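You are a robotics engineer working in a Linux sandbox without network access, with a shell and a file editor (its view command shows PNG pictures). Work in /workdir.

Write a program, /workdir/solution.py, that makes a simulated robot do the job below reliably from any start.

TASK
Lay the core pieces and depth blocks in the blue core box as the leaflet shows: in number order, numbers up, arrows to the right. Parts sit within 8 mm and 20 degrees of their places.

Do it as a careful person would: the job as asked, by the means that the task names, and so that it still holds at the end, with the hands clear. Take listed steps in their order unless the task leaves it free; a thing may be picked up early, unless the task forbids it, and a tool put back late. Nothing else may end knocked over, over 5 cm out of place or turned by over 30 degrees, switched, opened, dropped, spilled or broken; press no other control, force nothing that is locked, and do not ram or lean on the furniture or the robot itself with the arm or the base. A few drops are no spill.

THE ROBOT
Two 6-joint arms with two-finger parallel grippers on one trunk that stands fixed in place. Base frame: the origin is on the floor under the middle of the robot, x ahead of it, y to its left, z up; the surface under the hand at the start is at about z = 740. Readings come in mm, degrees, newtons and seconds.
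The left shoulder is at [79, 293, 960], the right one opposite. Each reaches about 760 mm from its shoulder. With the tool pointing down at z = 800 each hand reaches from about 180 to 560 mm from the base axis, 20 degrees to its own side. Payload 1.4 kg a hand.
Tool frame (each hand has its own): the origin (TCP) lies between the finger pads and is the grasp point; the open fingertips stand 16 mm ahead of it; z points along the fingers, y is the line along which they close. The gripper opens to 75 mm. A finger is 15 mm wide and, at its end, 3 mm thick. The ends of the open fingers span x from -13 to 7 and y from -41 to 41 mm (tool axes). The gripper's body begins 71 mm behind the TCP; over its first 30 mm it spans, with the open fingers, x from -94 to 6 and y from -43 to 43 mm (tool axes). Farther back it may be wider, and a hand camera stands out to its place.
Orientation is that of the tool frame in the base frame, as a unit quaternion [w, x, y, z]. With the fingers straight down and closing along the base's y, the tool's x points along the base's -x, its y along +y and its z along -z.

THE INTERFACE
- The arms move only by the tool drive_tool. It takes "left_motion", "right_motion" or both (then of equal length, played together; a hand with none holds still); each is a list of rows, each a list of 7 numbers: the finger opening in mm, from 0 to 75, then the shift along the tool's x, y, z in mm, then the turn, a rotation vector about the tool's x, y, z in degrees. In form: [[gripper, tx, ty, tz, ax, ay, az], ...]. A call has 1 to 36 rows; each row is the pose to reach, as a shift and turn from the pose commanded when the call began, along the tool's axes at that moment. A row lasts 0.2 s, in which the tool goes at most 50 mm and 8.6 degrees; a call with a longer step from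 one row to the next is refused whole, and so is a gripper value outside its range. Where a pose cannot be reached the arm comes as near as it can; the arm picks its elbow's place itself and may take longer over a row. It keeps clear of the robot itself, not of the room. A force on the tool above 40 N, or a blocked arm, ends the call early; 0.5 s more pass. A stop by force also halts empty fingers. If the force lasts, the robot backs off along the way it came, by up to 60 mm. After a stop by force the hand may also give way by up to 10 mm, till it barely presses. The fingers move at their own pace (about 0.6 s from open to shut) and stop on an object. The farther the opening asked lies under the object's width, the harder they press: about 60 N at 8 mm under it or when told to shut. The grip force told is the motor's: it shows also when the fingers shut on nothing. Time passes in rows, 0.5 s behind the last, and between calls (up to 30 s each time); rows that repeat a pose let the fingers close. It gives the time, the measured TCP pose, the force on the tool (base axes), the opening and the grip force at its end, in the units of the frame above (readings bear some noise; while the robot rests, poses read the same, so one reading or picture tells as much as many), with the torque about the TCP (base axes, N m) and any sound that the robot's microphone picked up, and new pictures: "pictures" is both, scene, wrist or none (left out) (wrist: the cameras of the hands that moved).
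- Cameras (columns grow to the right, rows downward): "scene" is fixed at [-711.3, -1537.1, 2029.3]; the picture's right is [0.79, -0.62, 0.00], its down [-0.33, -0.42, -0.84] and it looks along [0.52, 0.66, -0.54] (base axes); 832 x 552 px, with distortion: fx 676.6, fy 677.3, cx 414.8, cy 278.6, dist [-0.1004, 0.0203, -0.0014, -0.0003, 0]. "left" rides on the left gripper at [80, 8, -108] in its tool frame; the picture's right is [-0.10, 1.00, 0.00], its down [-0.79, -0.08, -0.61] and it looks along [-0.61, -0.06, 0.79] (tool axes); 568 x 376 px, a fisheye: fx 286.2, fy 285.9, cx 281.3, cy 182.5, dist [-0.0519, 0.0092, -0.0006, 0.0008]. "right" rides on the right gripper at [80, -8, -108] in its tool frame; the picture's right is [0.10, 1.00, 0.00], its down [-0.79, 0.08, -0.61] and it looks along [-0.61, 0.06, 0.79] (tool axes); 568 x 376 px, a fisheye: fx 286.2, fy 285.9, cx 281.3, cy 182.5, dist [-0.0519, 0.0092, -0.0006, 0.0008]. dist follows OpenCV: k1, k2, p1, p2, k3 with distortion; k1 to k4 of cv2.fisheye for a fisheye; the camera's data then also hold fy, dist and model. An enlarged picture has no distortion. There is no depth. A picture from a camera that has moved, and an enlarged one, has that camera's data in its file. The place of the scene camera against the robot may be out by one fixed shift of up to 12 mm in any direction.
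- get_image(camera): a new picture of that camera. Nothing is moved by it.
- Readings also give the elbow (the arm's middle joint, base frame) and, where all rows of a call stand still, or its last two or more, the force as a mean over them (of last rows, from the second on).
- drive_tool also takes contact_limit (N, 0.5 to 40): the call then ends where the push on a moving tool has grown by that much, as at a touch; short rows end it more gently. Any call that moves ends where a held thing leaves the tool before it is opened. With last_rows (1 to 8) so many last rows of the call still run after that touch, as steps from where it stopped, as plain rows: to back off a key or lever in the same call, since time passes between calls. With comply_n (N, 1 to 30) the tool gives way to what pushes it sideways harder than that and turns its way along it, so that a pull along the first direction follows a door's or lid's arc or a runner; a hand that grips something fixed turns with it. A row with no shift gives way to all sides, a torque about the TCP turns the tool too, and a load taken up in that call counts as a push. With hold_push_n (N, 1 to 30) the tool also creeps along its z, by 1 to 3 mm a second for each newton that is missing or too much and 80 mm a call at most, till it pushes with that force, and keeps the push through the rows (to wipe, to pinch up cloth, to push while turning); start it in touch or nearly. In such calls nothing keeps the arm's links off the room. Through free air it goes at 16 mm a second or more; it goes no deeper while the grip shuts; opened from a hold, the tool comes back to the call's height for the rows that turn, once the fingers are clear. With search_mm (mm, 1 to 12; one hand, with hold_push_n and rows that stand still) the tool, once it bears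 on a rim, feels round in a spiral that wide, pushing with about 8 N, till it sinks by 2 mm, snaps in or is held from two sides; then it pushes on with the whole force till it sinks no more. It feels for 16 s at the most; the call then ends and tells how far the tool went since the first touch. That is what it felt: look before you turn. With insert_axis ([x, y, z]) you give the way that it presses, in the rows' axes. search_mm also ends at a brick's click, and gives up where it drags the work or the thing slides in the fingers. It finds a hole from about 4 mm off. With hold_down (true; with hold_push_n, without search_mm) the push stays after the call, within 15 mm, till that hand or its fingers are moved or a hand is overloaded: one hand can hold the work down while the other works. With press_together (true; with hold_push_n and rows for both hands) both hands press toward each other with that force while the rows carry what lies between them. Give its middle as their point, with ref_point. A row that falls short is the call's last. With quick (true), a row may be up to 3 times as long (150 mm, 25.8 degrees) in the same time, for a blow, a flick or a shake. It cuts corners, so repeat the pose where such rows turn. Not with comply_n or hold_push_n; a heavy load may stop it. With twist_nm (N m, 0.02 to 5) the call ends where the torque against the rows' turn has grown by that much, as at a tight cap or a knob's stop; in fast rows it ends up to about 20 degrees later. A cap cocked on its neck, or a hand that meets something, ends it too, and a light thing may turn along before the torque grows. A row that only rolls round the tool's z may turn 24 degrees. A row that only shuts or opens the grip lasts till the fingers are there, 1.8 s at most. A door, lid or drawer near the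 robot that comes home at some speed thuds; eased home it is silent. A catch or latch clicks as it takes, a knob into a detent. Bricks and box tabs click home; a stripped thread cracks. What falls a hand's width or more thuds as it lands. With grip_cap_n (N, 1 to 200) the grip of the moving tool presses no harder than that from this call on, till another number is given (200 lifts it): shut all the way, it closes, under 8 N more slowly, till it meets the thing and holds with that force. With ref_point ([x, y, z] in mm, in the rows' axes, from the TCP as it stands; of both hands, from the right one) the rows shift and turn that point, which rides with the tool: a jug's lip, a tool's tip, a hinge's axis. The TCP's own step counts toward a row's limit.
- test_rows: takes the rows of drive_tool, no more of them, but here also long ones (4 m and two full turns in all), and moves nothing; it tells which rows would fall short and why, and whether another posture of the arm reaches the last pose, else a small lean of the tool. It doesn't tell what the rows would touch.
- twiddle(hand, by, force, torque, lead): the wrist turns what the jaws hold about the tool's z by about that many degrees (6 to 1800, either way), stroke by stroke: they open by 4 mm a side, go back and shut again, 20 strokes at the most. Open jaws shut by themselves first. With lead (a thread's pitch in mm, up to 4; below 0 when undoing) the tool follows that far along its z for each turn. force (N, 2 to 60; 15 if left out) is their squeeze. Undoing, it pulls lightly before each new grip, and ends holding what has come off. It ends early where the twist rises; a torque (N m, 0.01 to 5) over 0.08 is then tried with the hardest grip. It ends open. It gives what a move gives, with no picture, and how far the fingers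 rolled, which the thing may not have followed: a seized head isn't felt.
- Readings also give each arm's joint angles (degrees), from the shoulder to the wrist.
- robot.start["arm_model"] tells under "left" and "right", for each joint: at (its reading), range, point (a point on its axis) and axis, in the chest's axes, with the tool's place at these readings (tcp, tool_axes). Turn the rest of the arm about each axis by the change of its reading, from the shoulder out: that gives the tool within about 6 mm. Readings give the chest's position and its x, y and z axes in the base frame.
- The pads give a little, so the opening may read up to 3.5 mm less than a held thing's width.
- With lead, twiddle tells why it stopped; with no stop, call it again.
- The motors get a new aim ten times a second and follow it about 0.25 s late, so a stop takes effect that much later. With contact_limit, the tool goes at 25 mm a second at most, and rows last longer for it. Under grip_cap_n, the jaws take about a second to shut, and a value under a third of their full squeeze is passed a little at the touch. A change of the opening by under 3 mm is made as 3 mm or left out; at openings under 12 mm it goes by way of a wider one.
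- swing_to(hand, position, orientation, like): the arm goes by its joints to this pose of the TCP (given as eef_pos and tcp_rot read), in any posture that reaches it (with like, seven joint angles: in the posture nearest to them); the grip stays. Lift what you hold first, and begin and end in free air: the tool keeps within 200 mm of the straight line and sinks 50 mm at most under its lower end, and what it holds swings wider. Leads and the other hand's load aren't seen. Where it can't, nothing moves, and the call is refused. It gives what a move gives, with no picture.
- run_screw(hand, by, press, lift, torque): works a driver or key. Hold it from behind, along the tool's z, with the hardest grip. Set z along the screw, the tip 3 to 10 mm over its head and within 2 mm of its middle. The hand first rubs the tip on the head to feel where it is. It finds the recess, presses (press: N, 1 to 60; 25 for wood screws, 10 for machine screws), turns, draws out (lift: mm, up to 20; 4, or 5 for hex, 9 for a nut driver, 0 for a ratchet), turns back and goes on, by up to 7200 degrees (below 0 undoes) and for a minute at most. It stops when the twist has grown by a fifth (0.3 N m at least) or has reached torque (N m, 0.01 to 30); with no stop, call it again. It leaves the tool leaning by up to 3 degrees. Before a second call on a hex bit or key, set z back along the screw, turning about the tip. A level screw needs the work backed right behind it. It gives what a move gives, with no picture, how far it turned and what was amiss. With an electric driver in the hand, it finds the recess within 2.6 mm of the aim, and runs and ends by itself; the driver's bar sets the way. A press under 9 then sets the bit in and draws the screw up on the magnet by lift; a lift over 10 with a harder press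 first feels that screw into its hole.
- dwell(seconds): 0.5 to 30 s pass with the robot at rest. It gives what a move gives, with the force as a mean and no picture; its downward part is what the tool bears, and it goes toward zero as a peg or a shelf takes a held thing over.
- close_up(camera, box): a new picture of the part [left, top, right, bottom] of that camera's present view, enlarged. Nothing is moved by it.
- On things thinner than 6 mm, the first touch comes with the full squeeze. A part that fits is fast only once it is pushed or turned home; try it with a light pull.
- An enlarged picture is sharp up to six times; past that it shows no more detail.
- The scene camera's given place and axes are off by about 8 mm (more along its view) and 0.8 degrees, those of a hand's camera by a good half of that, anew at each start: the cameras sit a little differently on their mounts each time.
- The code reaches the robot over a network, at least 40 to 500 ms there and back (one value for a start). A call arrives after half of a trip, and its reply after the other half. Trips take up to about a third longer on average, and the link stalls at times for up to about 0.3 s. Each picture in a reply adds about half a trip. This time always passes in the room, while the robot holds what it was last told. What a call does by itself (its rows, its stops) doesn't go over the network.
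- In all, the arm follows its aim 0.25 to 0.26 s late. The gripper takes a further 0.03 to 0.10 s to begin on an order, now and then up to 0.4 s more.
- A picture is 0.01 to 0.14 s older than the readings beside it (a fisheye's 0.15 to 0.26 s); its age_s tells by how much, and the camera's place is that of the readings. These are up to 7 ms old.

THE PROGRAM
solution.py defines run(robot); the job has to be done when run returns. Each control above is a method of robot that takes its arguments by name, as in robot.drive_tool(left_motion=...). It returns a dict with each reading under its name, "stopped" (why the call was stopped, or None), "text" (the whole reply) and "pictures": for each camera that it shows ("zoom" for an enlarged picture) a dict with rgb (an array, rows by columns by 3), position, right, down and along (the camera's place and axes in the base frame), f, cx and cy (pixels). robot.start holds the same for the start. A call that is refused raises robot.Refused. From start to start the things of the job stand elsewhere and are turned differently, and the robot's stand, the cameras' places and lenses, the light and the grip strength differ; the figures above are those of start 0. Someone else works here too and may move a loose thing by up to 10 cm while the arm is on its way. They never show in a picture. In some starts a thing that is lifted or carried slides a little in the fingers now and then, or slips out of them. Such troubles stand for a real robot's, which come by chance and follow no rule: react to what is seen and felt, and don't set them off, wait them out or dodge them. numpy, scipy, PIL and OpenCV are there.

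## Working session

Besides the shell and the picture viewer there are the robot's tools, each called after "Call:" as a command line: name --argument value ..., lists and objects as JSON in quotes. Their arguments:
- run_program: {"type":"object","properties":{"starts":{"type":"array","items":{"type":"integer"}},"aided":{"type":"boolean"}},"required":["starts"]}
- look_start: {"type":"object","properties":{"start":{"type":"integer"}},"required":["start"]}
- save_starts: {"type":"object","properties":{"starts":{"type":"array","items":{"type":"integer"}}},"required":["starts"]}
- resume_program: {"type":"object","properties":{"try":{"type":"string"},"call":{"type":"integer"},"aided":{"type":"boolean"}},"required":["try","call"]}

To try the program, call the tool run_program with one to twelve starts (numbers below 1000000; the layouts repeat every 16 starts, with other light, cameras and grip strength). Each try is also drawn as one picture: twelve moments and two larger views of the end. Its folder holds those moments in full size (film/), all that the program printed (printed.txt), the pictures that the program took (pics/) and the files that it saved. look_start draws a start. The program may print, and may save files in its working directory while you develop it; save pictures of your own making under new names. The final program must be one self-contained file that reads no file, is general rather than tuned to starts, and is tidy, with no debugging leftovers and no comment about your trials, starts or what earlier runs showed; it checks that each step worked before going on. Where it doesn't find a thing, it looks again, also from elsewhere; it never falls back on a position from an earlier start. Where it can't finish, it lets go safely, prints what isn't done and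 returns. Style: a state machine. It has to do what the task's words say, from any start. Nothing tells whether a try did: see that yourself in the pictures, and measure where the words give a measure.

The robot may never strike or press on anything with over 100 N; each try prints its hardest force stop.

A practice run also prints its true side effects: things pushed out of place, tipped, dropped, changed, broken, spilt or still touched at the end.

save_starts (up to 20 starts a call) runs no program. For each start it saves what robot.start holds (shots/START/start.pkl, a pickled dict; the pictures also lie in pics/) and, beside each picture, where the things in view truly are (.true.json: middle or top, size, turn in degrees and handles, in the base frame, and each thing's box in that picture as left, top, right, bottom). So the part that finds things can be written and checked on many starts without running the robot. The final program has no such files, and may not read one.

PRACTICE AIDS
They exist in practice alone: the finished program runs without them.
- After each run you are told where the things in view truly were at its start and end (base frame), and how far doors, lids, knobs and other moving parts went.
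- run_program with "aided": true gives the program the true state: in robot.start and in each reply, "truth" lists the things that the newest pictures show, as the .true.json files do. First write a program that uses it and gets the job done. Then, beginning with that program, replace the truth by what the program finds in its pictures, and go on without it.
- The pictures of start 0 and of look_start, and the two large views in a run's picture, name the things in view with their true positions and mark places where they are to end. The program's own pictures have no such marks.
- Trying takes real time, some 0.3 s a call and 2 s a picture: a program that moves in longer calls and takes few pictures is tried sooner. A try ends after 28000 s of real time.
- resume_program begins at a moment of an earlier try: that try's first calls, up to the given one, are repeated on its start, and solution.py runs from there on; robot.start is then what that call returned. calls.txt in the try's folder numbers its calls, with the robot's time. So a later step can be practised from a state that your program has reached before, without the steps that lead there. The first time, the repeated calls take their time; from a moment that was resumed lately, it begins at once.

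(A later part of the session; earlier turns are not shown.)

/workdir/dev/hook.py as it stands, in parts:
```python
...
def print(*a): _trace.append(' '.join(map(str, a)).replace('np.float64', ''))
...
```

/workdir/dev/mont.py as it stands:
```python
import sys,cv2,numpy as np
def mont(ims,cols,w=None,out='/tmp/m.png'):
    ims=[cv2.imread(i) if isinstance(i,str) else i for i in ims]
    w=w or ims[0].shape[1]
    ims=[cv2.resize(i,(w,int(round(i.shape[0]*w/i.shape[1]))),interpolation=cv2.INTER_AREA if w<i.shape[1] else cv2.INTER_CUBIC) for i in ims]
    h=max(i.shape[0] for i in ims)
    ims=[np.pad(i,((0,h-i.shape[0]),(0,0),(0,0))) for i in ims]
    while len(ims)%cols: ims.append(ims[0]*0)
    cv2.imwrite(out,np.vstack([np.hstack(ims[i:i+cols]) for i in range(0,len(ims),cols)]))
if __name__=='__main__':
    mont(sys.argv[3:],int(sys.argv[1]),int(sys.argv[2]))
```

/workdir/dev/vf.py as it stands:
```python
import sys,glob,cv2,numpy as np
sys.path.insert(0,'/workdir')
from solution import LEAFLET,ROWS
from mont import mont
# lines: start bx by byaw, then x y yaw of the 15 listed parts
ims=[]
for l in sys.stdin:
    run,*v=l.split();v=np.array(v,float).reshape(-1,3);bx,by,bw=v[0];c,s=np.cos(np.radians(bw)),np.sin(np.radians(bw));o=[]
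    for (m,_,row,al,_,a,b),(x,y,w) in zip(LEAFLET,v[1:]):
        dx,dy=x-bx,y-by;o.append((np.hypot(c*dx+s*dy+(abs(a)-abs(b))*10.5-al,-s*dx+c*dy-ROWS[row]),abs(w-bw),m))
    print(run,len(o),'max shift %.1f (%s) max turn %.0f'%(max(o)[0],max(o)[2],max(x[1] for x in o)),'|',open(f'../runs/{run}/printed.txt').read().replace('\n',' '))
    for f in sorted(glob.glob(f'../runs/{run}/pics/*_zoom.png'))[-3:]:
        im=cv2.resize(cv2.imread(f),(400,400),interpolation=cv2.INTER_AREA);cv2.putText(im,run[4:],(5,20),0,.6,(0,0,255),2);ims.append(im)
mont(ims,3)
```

View /tmp/m.png

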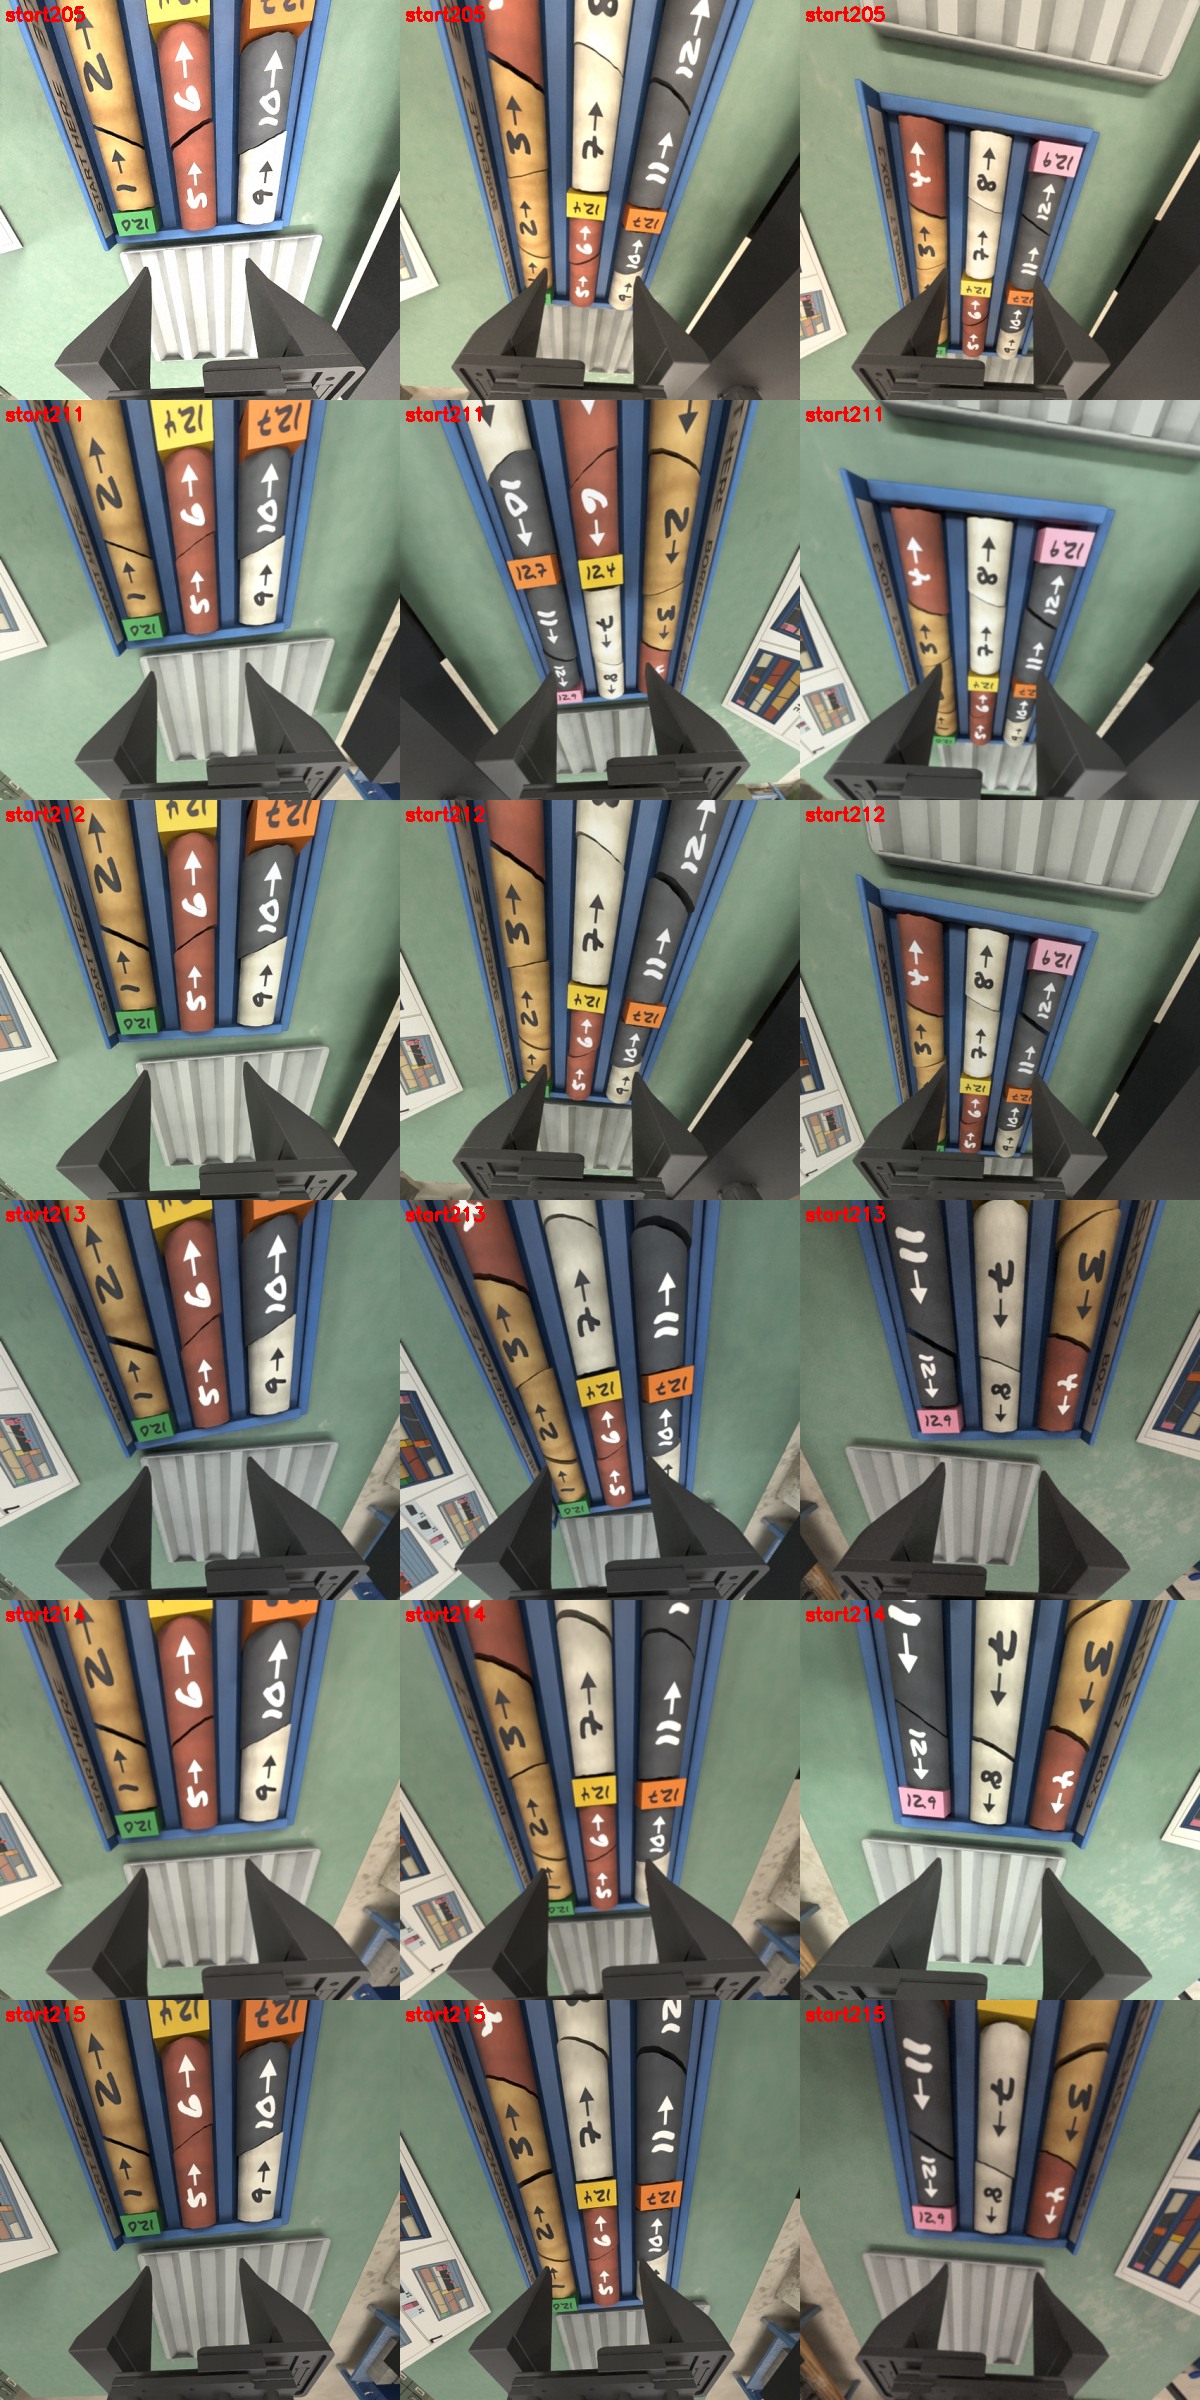

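Call:
run_program --starts '[216,217,218,219,220,222]'

```text
start 216: the program ran to its end; ended at 1012 s after 417 calls; force stops 0; side effects: none; picture: runs/027_start216/film.png
truly, at the start (base frame, mm): core box middle [469.0, -64.0, 770.0], turned -92.0 degrees; green depth block middle [406.0, 217.0, 766.0], turned -90.0 degrees; sandstone core piece middle [474.0, -342.0, 765.0], turned -90.0 degrees; sandstone core piece middle [542.0, 331.0, 765.0], turned 90.0 degrees; sandstone core piece middle [338.0, -454.0, 765.0], turned -90.0 degrees; mudstone core piece middle [338.0, 337.0, 765.0], turned -90.0 degrees; mudstone core piece middle [542.0, -448.0, 765.0], turned 90.0 degrees; mudstone core piece middle [474.0, 222.0, 765.0], turned -90.0 degrees; yellow depth block middle [406.0, -337.0, 766.0], turned -90.0 degrees; limestone core piece middle [406.0, 330.0, 765.0], turned -90.0 degrees; limestone core piece middle [474.0, -450.0, 765.0], turned -90.0 degrees; limestone core piece middle [338.0, 221.0, 765.0], turned 90.0 degrees; shale core piece middle [542.0, -333.0, 765.0], turned -90.0 degrees; orange depth block middle [474.0, 333.0, 766.0], turned -90.0 degrees; shale core piece middle [338.0, -332.0, 765.0], turned 90.0 degrees; shale core piece middle [542.0, 222.0, 765.0], turned -90.0 degrees
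truly, at the end (base frame, mm): core box middle [472.0, -64.0, 770.0], turned -92.0 degrees; green depth block middle [547.0, 89.0, 770.0], turned -92.0 degrees; sandstone core piece middle [546.0, 41.0, 769.0], turned -92.0 degrees; sandstone core piece middle [544.0, -33.0, 769.0], turned -93.0 degrees; sandstone core piece middle [542.0, -115.0, 769.0], turned -92.0 degrees; mudstone core piece middle [540.0, -187.0, 769.0], turned -92.0 degrees; mudstone core piece middle [479.0, 54.0, 769.0], turned -92.0 degrees; mudstone core piece middle [476.0, -7.0, 769.0], turned -92.0 degrees; yellow depth block middle [476.0, -53.0, 770.0], turned -92.0 degrees; limestone core piece middle [474.0, -118.0, 769.0], turned -92.0 degrees; limestone core piece middle [470.0, -190.0, 769.0], turned -92.0 degrees; limestone core piece middle [411.0, 62.0, 769.0], turned -93.0 degrees; shale core piece middle [411.0, 4.0, 769.0], turned -92.0 degrees; orange depth block middle [407.0, -42.0, 770.0], turned -92.0 degrees; shale core piece middle [407.0, -102.0, 769.0], turned -92.0 degrees; shale core piece middle [404.0, -166.0, 769.0], turned -92.0 degrees
The core piece 10 slipped out of the hand.
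All parts lie in the box as the leaflet shows.

start 217: the program ran to its end; ended at 2349 s after 448 calls; force stops 0; side effects: none; picture: runs/027_start217/film.png
truly, at the start (base frame, mm): core box middle [348.0, -63.0, 770.0], turned -88.0 degrees; green depth block middle [306.0, 217.0, 766.0], turned -90.0 degrees; sandstone core piece middle [374.0, -342.0, 765.0], turned -90.0 degrees; sandstone core piece middle [442.0, 331.0, 765.0], turned 90.0 degrees; sandstone core piece middle [238.0, -454.0, 765.0], turned -90.0 degrees; mudstone core piece middle [238.0, 337.0, 765.0], turned -90.0 degrees; mudstone core piece middle [442.0, -448.0, 765.0], turned 90.0 degrees; mudstone core piece middle [374.0, 222.0, 765.0], turned -90.0 degrees; yellow depth block middle [306.0, -337.0, 766.0], turned -90.0 degrees; limestone core piece middle [306.0, 330.0, 765.0], turned -90.0 degrees; limestone core piece middle [374.0, -450.0, 765.0], turned -90.0 degrees; limestone core piece middle [238.0, 221.0, 765.0], turned 90.0 degrees; shale core piece middle [442.0, -333.0, 765.0], turned -90.0 degrees; orange depth block middle [374.0, 333.0, 766.0], turned -90.0 degrees; shale core piece middle [238.0, -332.0, 765.0], turned 90.0 degrees; shale core piece middle [442.0, 222.0, 765.0], turned -90.0 degrees
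truly, at the end (base frame, mm): core box middle [349.0, -63.0, 770.0], turned -88.0 degrees; green depth block middle [413.0, 93.0, 770.0], turned -87.0 degrees; sandstone core piece middle [417.0, 45.0, 769.0], turned -87.0 degrees; sandstone core piece middle [418.0, -27.0, 769.0], turned -88.0 degrees; sandstone core piece middle [423.0, -108.0, 769.0], turned -87.0 degrees; mudstone core piece middle [426.0, -181.0, 769.0], turned -88.0 degrees; mudstone core piece middle [348.0, 57.0, 769.0], turned -87.0 degrees; mudstone core piece middle [347.0, -7.0, 769.0], turned -88.0 degrees; yellow depth block middle [352.0, -54.0, 770.0], turned -87.0 degrees; limestone core piece middle [353.0, -119.0, 769.0], turned -88.0 degrees; limestone core piece middle [358.0, -192.0, 769.0], turned -88.0 degrees; limestone core piece middle [277.0, 58.0, 769.0], turned -88.0 degrees; shale core piece middle [283.0, 1.0, 769.0], turned -88.0 degrees; orange depth block middle [283.0, -47.0, 770.0], turned -88.0 degrees; shale core piece middle [287.0, -108.0, 769.0], turned -87.0 degrees; shale core piece middle [287.0, -170.0, 769.0], turned -88.0 degrees
The core piece 3 slipped out of the hand.
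All parts lie in the box as the leaflet shows.

start 218: the program ran to its end; ended at 870 s after 334 calls; force stops 0; side effects: none; picture: runs/027_start218/film.png
truly, at the start (base frame, mm): core box middle [376.0, 97.0, 770.0], turned -87.0 degrees; green depth block middle [306.0, 367.0, 766.0], turned -90.0 degrees; sandstone core piece middle [374.0, -192.0, 765.0], turned -90.0 degrees; sandstone core piece middle [442.0, 481.0, 765.0], turned 90.0 degrees; sandstone core piece middle [238.0, -304.0, 765.0], turned -90.0 degrees; mudstone core piece middle [238.0, 487.0, 765.0], turned -90.0 degrees; mudstone core piece middle [442.0, -298.0, 765.0], turned 90.0 degrees; mudstone core piece middle [374.0, 372.0, 765.0], turned -90.0 degrees; yellow depth block middle [306.0, -187.0, 766.0], turned -90.0 degrees; limestone core piece middle [306.0, 480.0, 765.0], turned -90.0 degrees; limestone core piece middle [374.0, -300.0, 765.0], turned -90.0 degrees; limestone core piece middle [238.0, 371.0, 765.0], turned 90.0 degrees; shale core piece middle [442.0, -183.0, 765.0], turned -90.0 degrees; orange depth block middle [374.0, 483.0, 766.0], turned -90.0 degrees; shale core piece middle [238.0, -182.0, 765.0], turned 90.0 degrees; shale core piece middle [442.0, 372.0, 765.0], turned -90.0 degrees
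truly, at the end (base frame, mm): core box middle [376.0, 97.0, 770.0], turned -87.0 degrees; green depth block middle [439.0, 254.0, 770.0], turned -86.0 degrees; sandstone core piece middle [442.0, 206.0, 769.0], turned -87.0 degrees; sandstone core piece middle [446.0, 136.0, 769.0], turned -87.0 degrees; sandstone core piece middle [449.0, 54.0, 769.0], turned -87.0 degrees; mudstone core piece middle [455.0, -21.0, 769.0], turned -87.0 degrees; mudstone core piece middle [374.0, 217.0, 769.0], turned -87.0 degrees; mudstone core piece middle [375.0, 154.0, 769.0], turned -87.0 degrees; yellow depth block middle [379.0, 108.0, 770.0], turned -87.0 degrees; limestone core piece middle [382.0, 43.0, 769.0], turned -87.0 degrees; limestone core piece middle [387.0, -29.0, 769.0], turned -87.0 degrees; limestone core piece middle [305.0, 220.0, 769.0], turned -87.0 degrees; shale core piece middle [308.0, 161.0, 769.0], turned -87.0 degrees; orange depth block middle [309.0, 114.0, 770.0], turned -87.0 degrees; shale core piece middle [315.0, 54.0, 769.0], turned -87.0 degrees; shale core piece middle [317.0, -10.0, 769.0], turned -87.0 degrees
All parts lie in the box as the leaflet shows.

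start 219: the program ran to its end; ended at 788 s after 293 calls; force stops 0; side effects: none; picture: runs/027_start219/film.png
truly, at the start (base frame, mm): core box middle [357.0, 43.0, 770.0], turned -90.0 degrees; green depth block middle [306.0, 317.0, 766.0], turned -90.0 degrees; sandstone core piece middle [374.0, -242.0, 765.0], turned -90.0 degrees; sandstone core piece middle [442.0, 431.0, 765.0], turned 90.0 degrees; sandstone core piece middle [238.0, -354.0, 765.0], turned -90.0 degrees; mudstone core piece middle [238.0, 437.0, 765.0], turned -90.0 degrees; mudstone core piece middle [442.0, -348.0, 765.0], turned 90.0 degrees; mudstone core piece middle [374.0, 322.0, 765.0], turned -90.0 degrees; yellow depth block middle [306.0, -237.0, 766.0], turned -90.0 degrees; limestone core piece middle [306.0, 430.0, 765.0], turned -90.0 degrees; limestone core piece middle [374.0, -350.0, 765.0], turned -90.0 degrees; limestone core piece middle [238.0, 321.0, 765.0], turned 90.0 degrees; shale core piece middle [442.0, -233.0, 765.0], turned -90.0 degrees; orange depth block middle [374.0, 433.0, 766.0], turned -90.0 degrees; shale core piece middle [238.0, -232.0, 765.0], turned 90.0 degrees; shale core piece middle [442.0, 322.0, 765.0], turned -90.0 degrees
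truly, at the end (base frame, mm): core box middle [358.0, 43.0, 770.0], turned -90.0 degrees; green depth block middle [429.0, 197.0, 770.0], turned -91.0 degrees; sandstone core piece middle [429.0, 149.0, 769.0], turned -91.0 degrees; sandstone core piece middle [427.0, 75.0, 769.0], turned -91.0 degrees; sandstone core piece middle [429.0, -6.0, 769.0], turned -90.0 degrees; mudstone core piece middle [426.0, -77.0, 769.0], turned -90.0 degrees; mudstone core piece middle [361.0, 164.0, 769.0], turned -90.0 degrees; mudstone core piece middle [360.0, 100.0, 769.0], turned -91.0 degrees; yellow depth block middle [361.0, 54.0, 770.0], turned -90.0 degrees; limestone core piece middle [358.0, -11.0, 769.0], turned -90.0 degrees; limestone core piece middle [358.0, -83.0, 769.0], turned -90.0 degrees; limestone core piece middle [293.0, 169.0, 769.0], turned -91.0 degrees; shale core piece middle [294.0, 111.0, 769.0], turned -90.0 degrees; orange depth block middle [292.0, 63.0, 770.0], turned -90.0 degrees; shale core piece middle [293.0, 1.0, 769.0], turned -90.0 degrees; shale core piece middle [291.0, -61.0, 769.0], turned -90.0 degrees
All parts lie in the box as the leaflet shows.

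start 220: the program ran to its end; ended at 794 s after 297 calls; force stops 0; side effects: none; picture: runs/027_start220/film.png
truly, at the start (base frame, mm): core box middle [393.0, -62.0, 770.0], turned -89.0 degrees; green depth block middle [356.0, 217.0, 766.0], turned -90.0 degrees; sandstone core piece middle [424.0, -342.0, 765.0], turned -90.0 degrees; sandstone core piece middle [492.0, 331.0, 765.0], turned 90.0 degrees; sandstone core piece middle [288.0, -454.0, 765.0], turned -90.0 degrees; mudstone core piece middle [288.0, 337.0, 765.0], turned -90.0 degrees; mudstone core piece middle [492.0, -448.0, 765.0], turned 90.0 degrees; mudstone core piece middle [424.0, 222.0, 765.0], turned -90.0 degrees; yellow depth block middle [356.0, -337.0, 766.0], turned -90.0 degrees; limestone core piece middle [356.0, 330.0, 765.0], turned -90.0 degrees; limestone core piece middle [424.0, -450.0, 765.0], turned -90.0 degrees; limestone core piece middle [288.0, 221.0, 765.0], turned 90.0 degrees; shale core piece middle [492.0, -333.0, 765.0], turned -90.0 degrees; orange depth block middle [424.0, 333.0, 766.0], turned -90.0 degrees; shale core piece middle [288.0, -332.0, 765.0], turned 90.0 degrees; shale core piece middle [492.0, 222.0, 765.0], turned -90.0 degrees
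truly, at the end (base frame, mm): core box middle [394.0, -62.0, 770.0], turned -89.0 degrees; green depth block middle [462.0, 94.0, 770.0], turned -89.0 degrees; sandstone core piece middle [463.0, 46.0, 769.0], turned -90.0 degrees; sandstone core piece middle [462.0, -28.0, 769.0], turned -90.0 degrees; sandstone core piece middle [466.0, -111.0, 769.0], turned -89.0 degrees; mudstone core piece middle [465.0, -182.0, 769.0], turned -89.0 degrees; mudstone core piece middle [396.0, 58.0, 769.0], turned -89.0 degrees; mudstone core piece middle [393.0, -6.0, 769.0], turned -89.0 degrees; yellow depth block middle [397.0, -52.0, 770.0], turned -89.0 degrees; limestone core piece middle [394.0, -115.0, 769.0], turned -90.0 degrees; limestone core piece middle [398.0, -189.0, 769.0], turned -89.0 degrees; limestone core piece middle [326.0, 63.0, 769.0], turned -90.0 degrees; shale core piece middle [329.0, 4.0, 769.0], turned -90.0 degrees; orange depth block middle [328.0, -44.0, 770.0], turned -89.0 degrees; shale core piece middle [330.0, -106.0, 769.0], turned -89.0 degrees; shale core piece middle [328.0, -167.0, 769.0], turned -89.0 degrees
All parts lie in the box as the leaflet shows.

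start 222: the program ran to its end; ended at 836 s after 305 calls; force stops 0; side effects: none; picture: runs/027_start222/film.png
truly, at the start (base frame, mm): core box middle [418.0, -14.0, 770.0], turned -87.0 degrees; green depth block middle [356.0, 267.0, 766.0], turned -90.0 degrees; sandstone core piece middle [424.0, -292.0, 765.0], turned -90.0 degrees; sandstone core piece middle [492.0, 381.0, 765.0], turned 90.0 degrees; sandstone core piece middle [288.0, -404.0, 765.0], turned -90.0 degrees; mudstone core piece middle [288.0, 387.0, 765.0], turned -90.0 degrees; mudstone core piece middle [492.0, -398.0, 765.0], turned 90.0 degrees; mudstone core piece middle [424.0, 272.0, 765.0], turned -90.0 degrees; yellow depth block middle [356.0, -287.0, 766.0], turned -90.0 degrees; limestone core piece middle [356.0, 380.0, 765.0], turned -90.0 degrees; limestone core piece middle [424.0, -400.0, 765.0], turned -90.0 degrees; limestone core piece middle [288.0, 271.0, 765.0], turned 90.0 degrees; shale core piece middle [492.0, -283.0, 765.0], turned -90.0 degrees; orange depth block middle [424.0, 383.0, 766.0], turned -90.0 degrees; shale core piece middle [288.0, -282.0, 765.0], turned 90.0 degrees; shale core piece middle [492.0, 272.0, 765.0], turned -90.0 degrees
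truly, at the end (base frame, mm): core box middle [418.0, -14.0, 770.0], turned -87.0 degrees; green depth block middle [479.0, 143.0, 770.0], turned -87.0 degrees; sandstone core piece middle [481.0, 94.0, 769.0], turned -87.0 degrees; sandstone core piece middle [485.0, 24.0, 769.0], turned -87.0 degrees; sandstone core piece middle [493.0, -57.0, 769.0], turned -86.0 degrees; mudstone core piece middle [496.0, -131.0, 769.0], turned -86.0 degrees; mudstone core piece middle [415.0, 107.0, 769.0], turned -87.0 degrees; mudstone core piece middle [417.0, 43.0, 769.0], turned -87.0 degrees; yellow depth block middle [421.0, -3.0, 770.0], turned -87.0 degrees; limestone core piece middle [423.0, -68.0, 769.0], turned -87.0 degrees; limestone core piece middle [429.0, -140.0, 769.0], turned -87.0 degrees; limestone core piece middle [344.0, 107.0, 769.0], turned -87.0 degrees; shale core piece middle [350.0, 50.0, 769.0], turned -87.0 degrees; orange depth block middle [352.0, 3.0, 770.0], turned -86.0 degrees; shale core piece middle [357.0, -58.0, 769.0], turned -87.0 degrees; shale core piece middle [358.0, -123.0, 769.0], turned -87.0 degrees
All parts lie in the box as the leaflet shows.
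```

```bash
cd /workdir/dev; cmp ../solution.py /tmp/sol_025.py && echo same; python3 vf.py <<'EOF'
027_start216 472 -64 -92 547 89 -92 546 41 -92 544 -33 -93 542 -115 -92 540 -187 -92 479 54 -92 476 -7 -92 476 -53 -92 474 -118 -92 470 -190 -92 411 62 -93 411 4 -92 407 -42 -92 407 -102 -92 404 -166 -92
027_start217 349 -63 -88 413 93 -87 417 45 -87 418 -27 -88 423 -108 -87 426 -181 -88 348 57 -87 347 -7 -88 352 -54 -87 353 -119 -88 358 -192 -88 277 58 -88 283 1 -88 283 -47 -88 287 -108 -87 287 -170 -88
027_start218 376 97 -87 439 254 -86 442 206 -87 446 136 -87 449 54 -87 455 -21 -87 374 217 -87 375 154 -87 379 108 -87 382 43 -87 387 -29 -87 305 220 -87 308 161 -87 309 114 -87 315 54 -87 317 -10 -87
027_start219 358 43 -90 429 197 -91 429 149 -91 427 75 -91 429 -6 -90 426 -77 -90 361 164 -90 360 100 -91 361 54 -90 358 -11 -90 358 -83 -90 293 169 -91 294 111 -90 292 63 -90 293 1 -90 291 -61 -90
027_start220 394 -62 -89 462 94 -89 463 46 -90 462 -28 -90 466 -111 -89 465 -182 -89 396 58 -89 393 -6 -89 397 -52 -89 394 -115 -90 398 -189 -89 326 63 -90 329 4 -90 328 -44 -89 330 -106 -89 328 -167 -89
027_start222 418 -14 -87 479 143 -87 481 94 -87 485 24 -87 493 -57 -86 496 -131 -86 415 107 -87 417 43 -87 421 -3 -87 423 -68 -87 429 -140 -87 344 107 -87 350 50 -87 352 3 -86 357 -58 -87 358 -123 -87
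EOF
ls ../runs/027_start217; head -5 ../runs/027_start217/calls.txt | cut -c1-200
```

```text
same
027_start216 15 max shift 5.2 (11) max turn 1 | The core piece 10 slipped out of the hand. All parts lie in the box as the leaflet shows. 
027_start217 15 max shift 3.8 (9) max turn 1 | The core piece 3 slipped out of the hand. All parts lie in the box as the leaflet shows. 
027_start218 15 max shift 5.7 (11) max turn 1 | All parts lie in the box as the leaflet shows. 
027_start219 15 max shift 5.3 (8) max turn 1 | All parts lie in the box as the leaflet shows. 
027_start220 15 max shift 5.5 (7) max turn 1 | All parts lie in the box as the leaflet shows. 
027_start222 15 max shift 4.7 (11) max turn 1 | All parts lie in the box as the leaflet shows. 
calls.txt
film
film.png
pics
printed.txt
solution.py
1 5.2 s drive_tool
2 7.7 s drive_tool
3 8.2 s close_up
4 11.7 s drive_tool
5 12.0 s close_up
```

View /tmp/m.png

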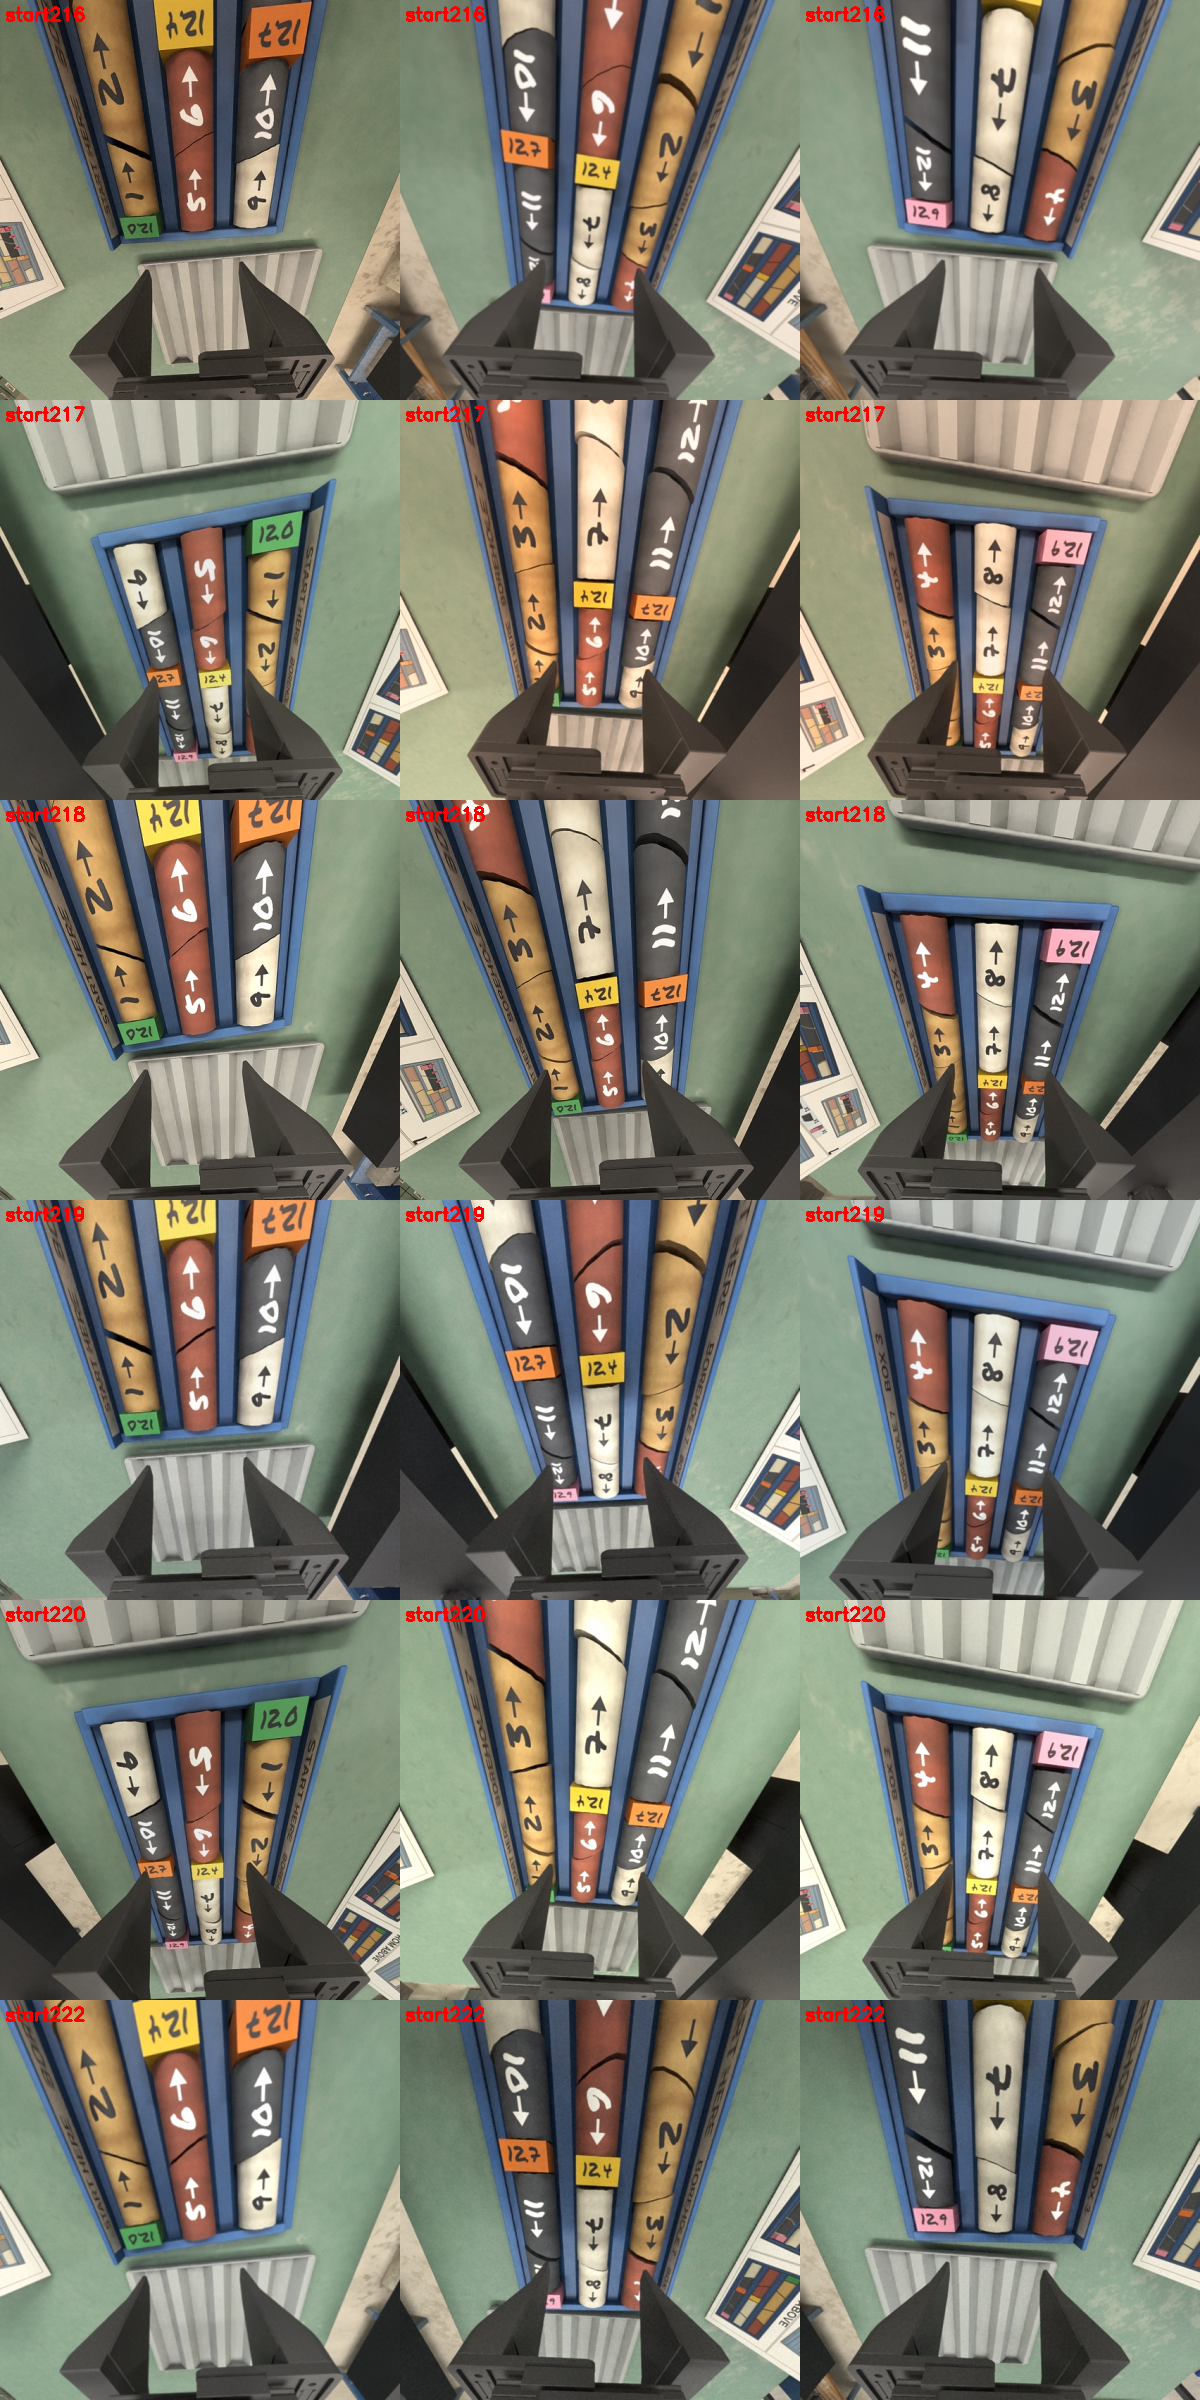

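View /workdir/runs/027_start217/film.png

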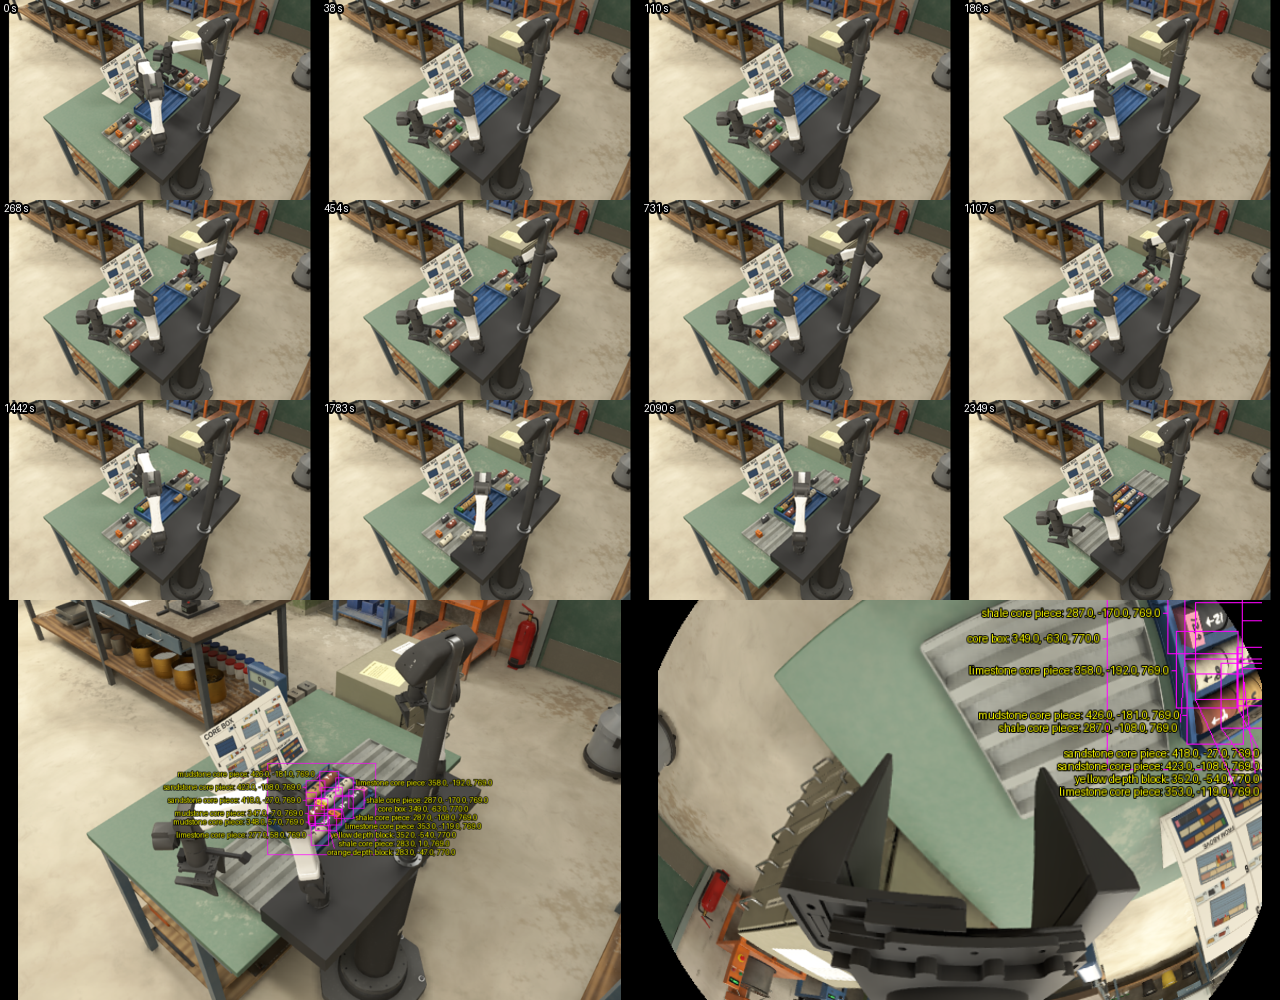

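```bash
cd /workdir/dev; python3 - <<'EOF'
import glob,cv2,json,numpy as np
from mont import mont
L=[l.split() for l in open('../runs/027_start217/calls.txt')]
cl=[(int(l[0]),float(l[1])) for l in L if l[3]=='close_up'];fs=sorted(glob.glob('../runs/027_start217/pics/*_zoom.png'));print(len(cl),len(fs))
T=[float(l[1]) for l in L]
print([(i+1,round(T[i]),round(T[i]-T[i-1])) for i in range(1,len(T)) if T[i]-T[i-1]>15])
sel=[(c,t,f) for (c,t),f in zip(cl,fs) if 225<t<1330];print(len(sel));ims=[]
for c,t,f in sel[::max(1,len(sel)//24)][:30]:
    im=cv2.resize(cv2.imread(f),(300,300),interpolation=cv2.INTER_AREA);cv2.putText(im,'%d %ds'%(c,t),(5,20),0,.6,(0,0,255),2);ims.append(im)
mont(ims,6)
EOF
```

```text
127 127
[(27, 110, 37), (83, 301, 32), (85, 335, 34), (87, 358, 23), (89, 392, 33), (91, 429, 36), (93, 454, 25), (95, 488, 33), (97, 525, 36), (99, 549, 24), (101, 583, 34), (103, 603, 20), (105, 637, 33), (107, 674, 36), (109, 698, 23), (111, 731, 33), (113, 753, 21), (115, 787, 34), (117, 823, 35), (119, 847, 24), (121, 881, 34), (123, 917, 35), (125, 942, 25), (127, 976, 34), (129, 1012, 36), (131, 1037, 24), (133, 1070, 33), (135, 1107, 36), (137, 1132, 25), (139, 1166, 34), (141, 1202, 36), (143, 1227, 24), (145, 1261, 34), (147, 1298, 36), (149, 1330, 32), (171, 1418, 35), (173, 1436, 17), (191, 1522, 33), (196, 1563, 34), (206, 1608, 28), (208, 1633, 25), (220, 1685, 32)]
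36
```

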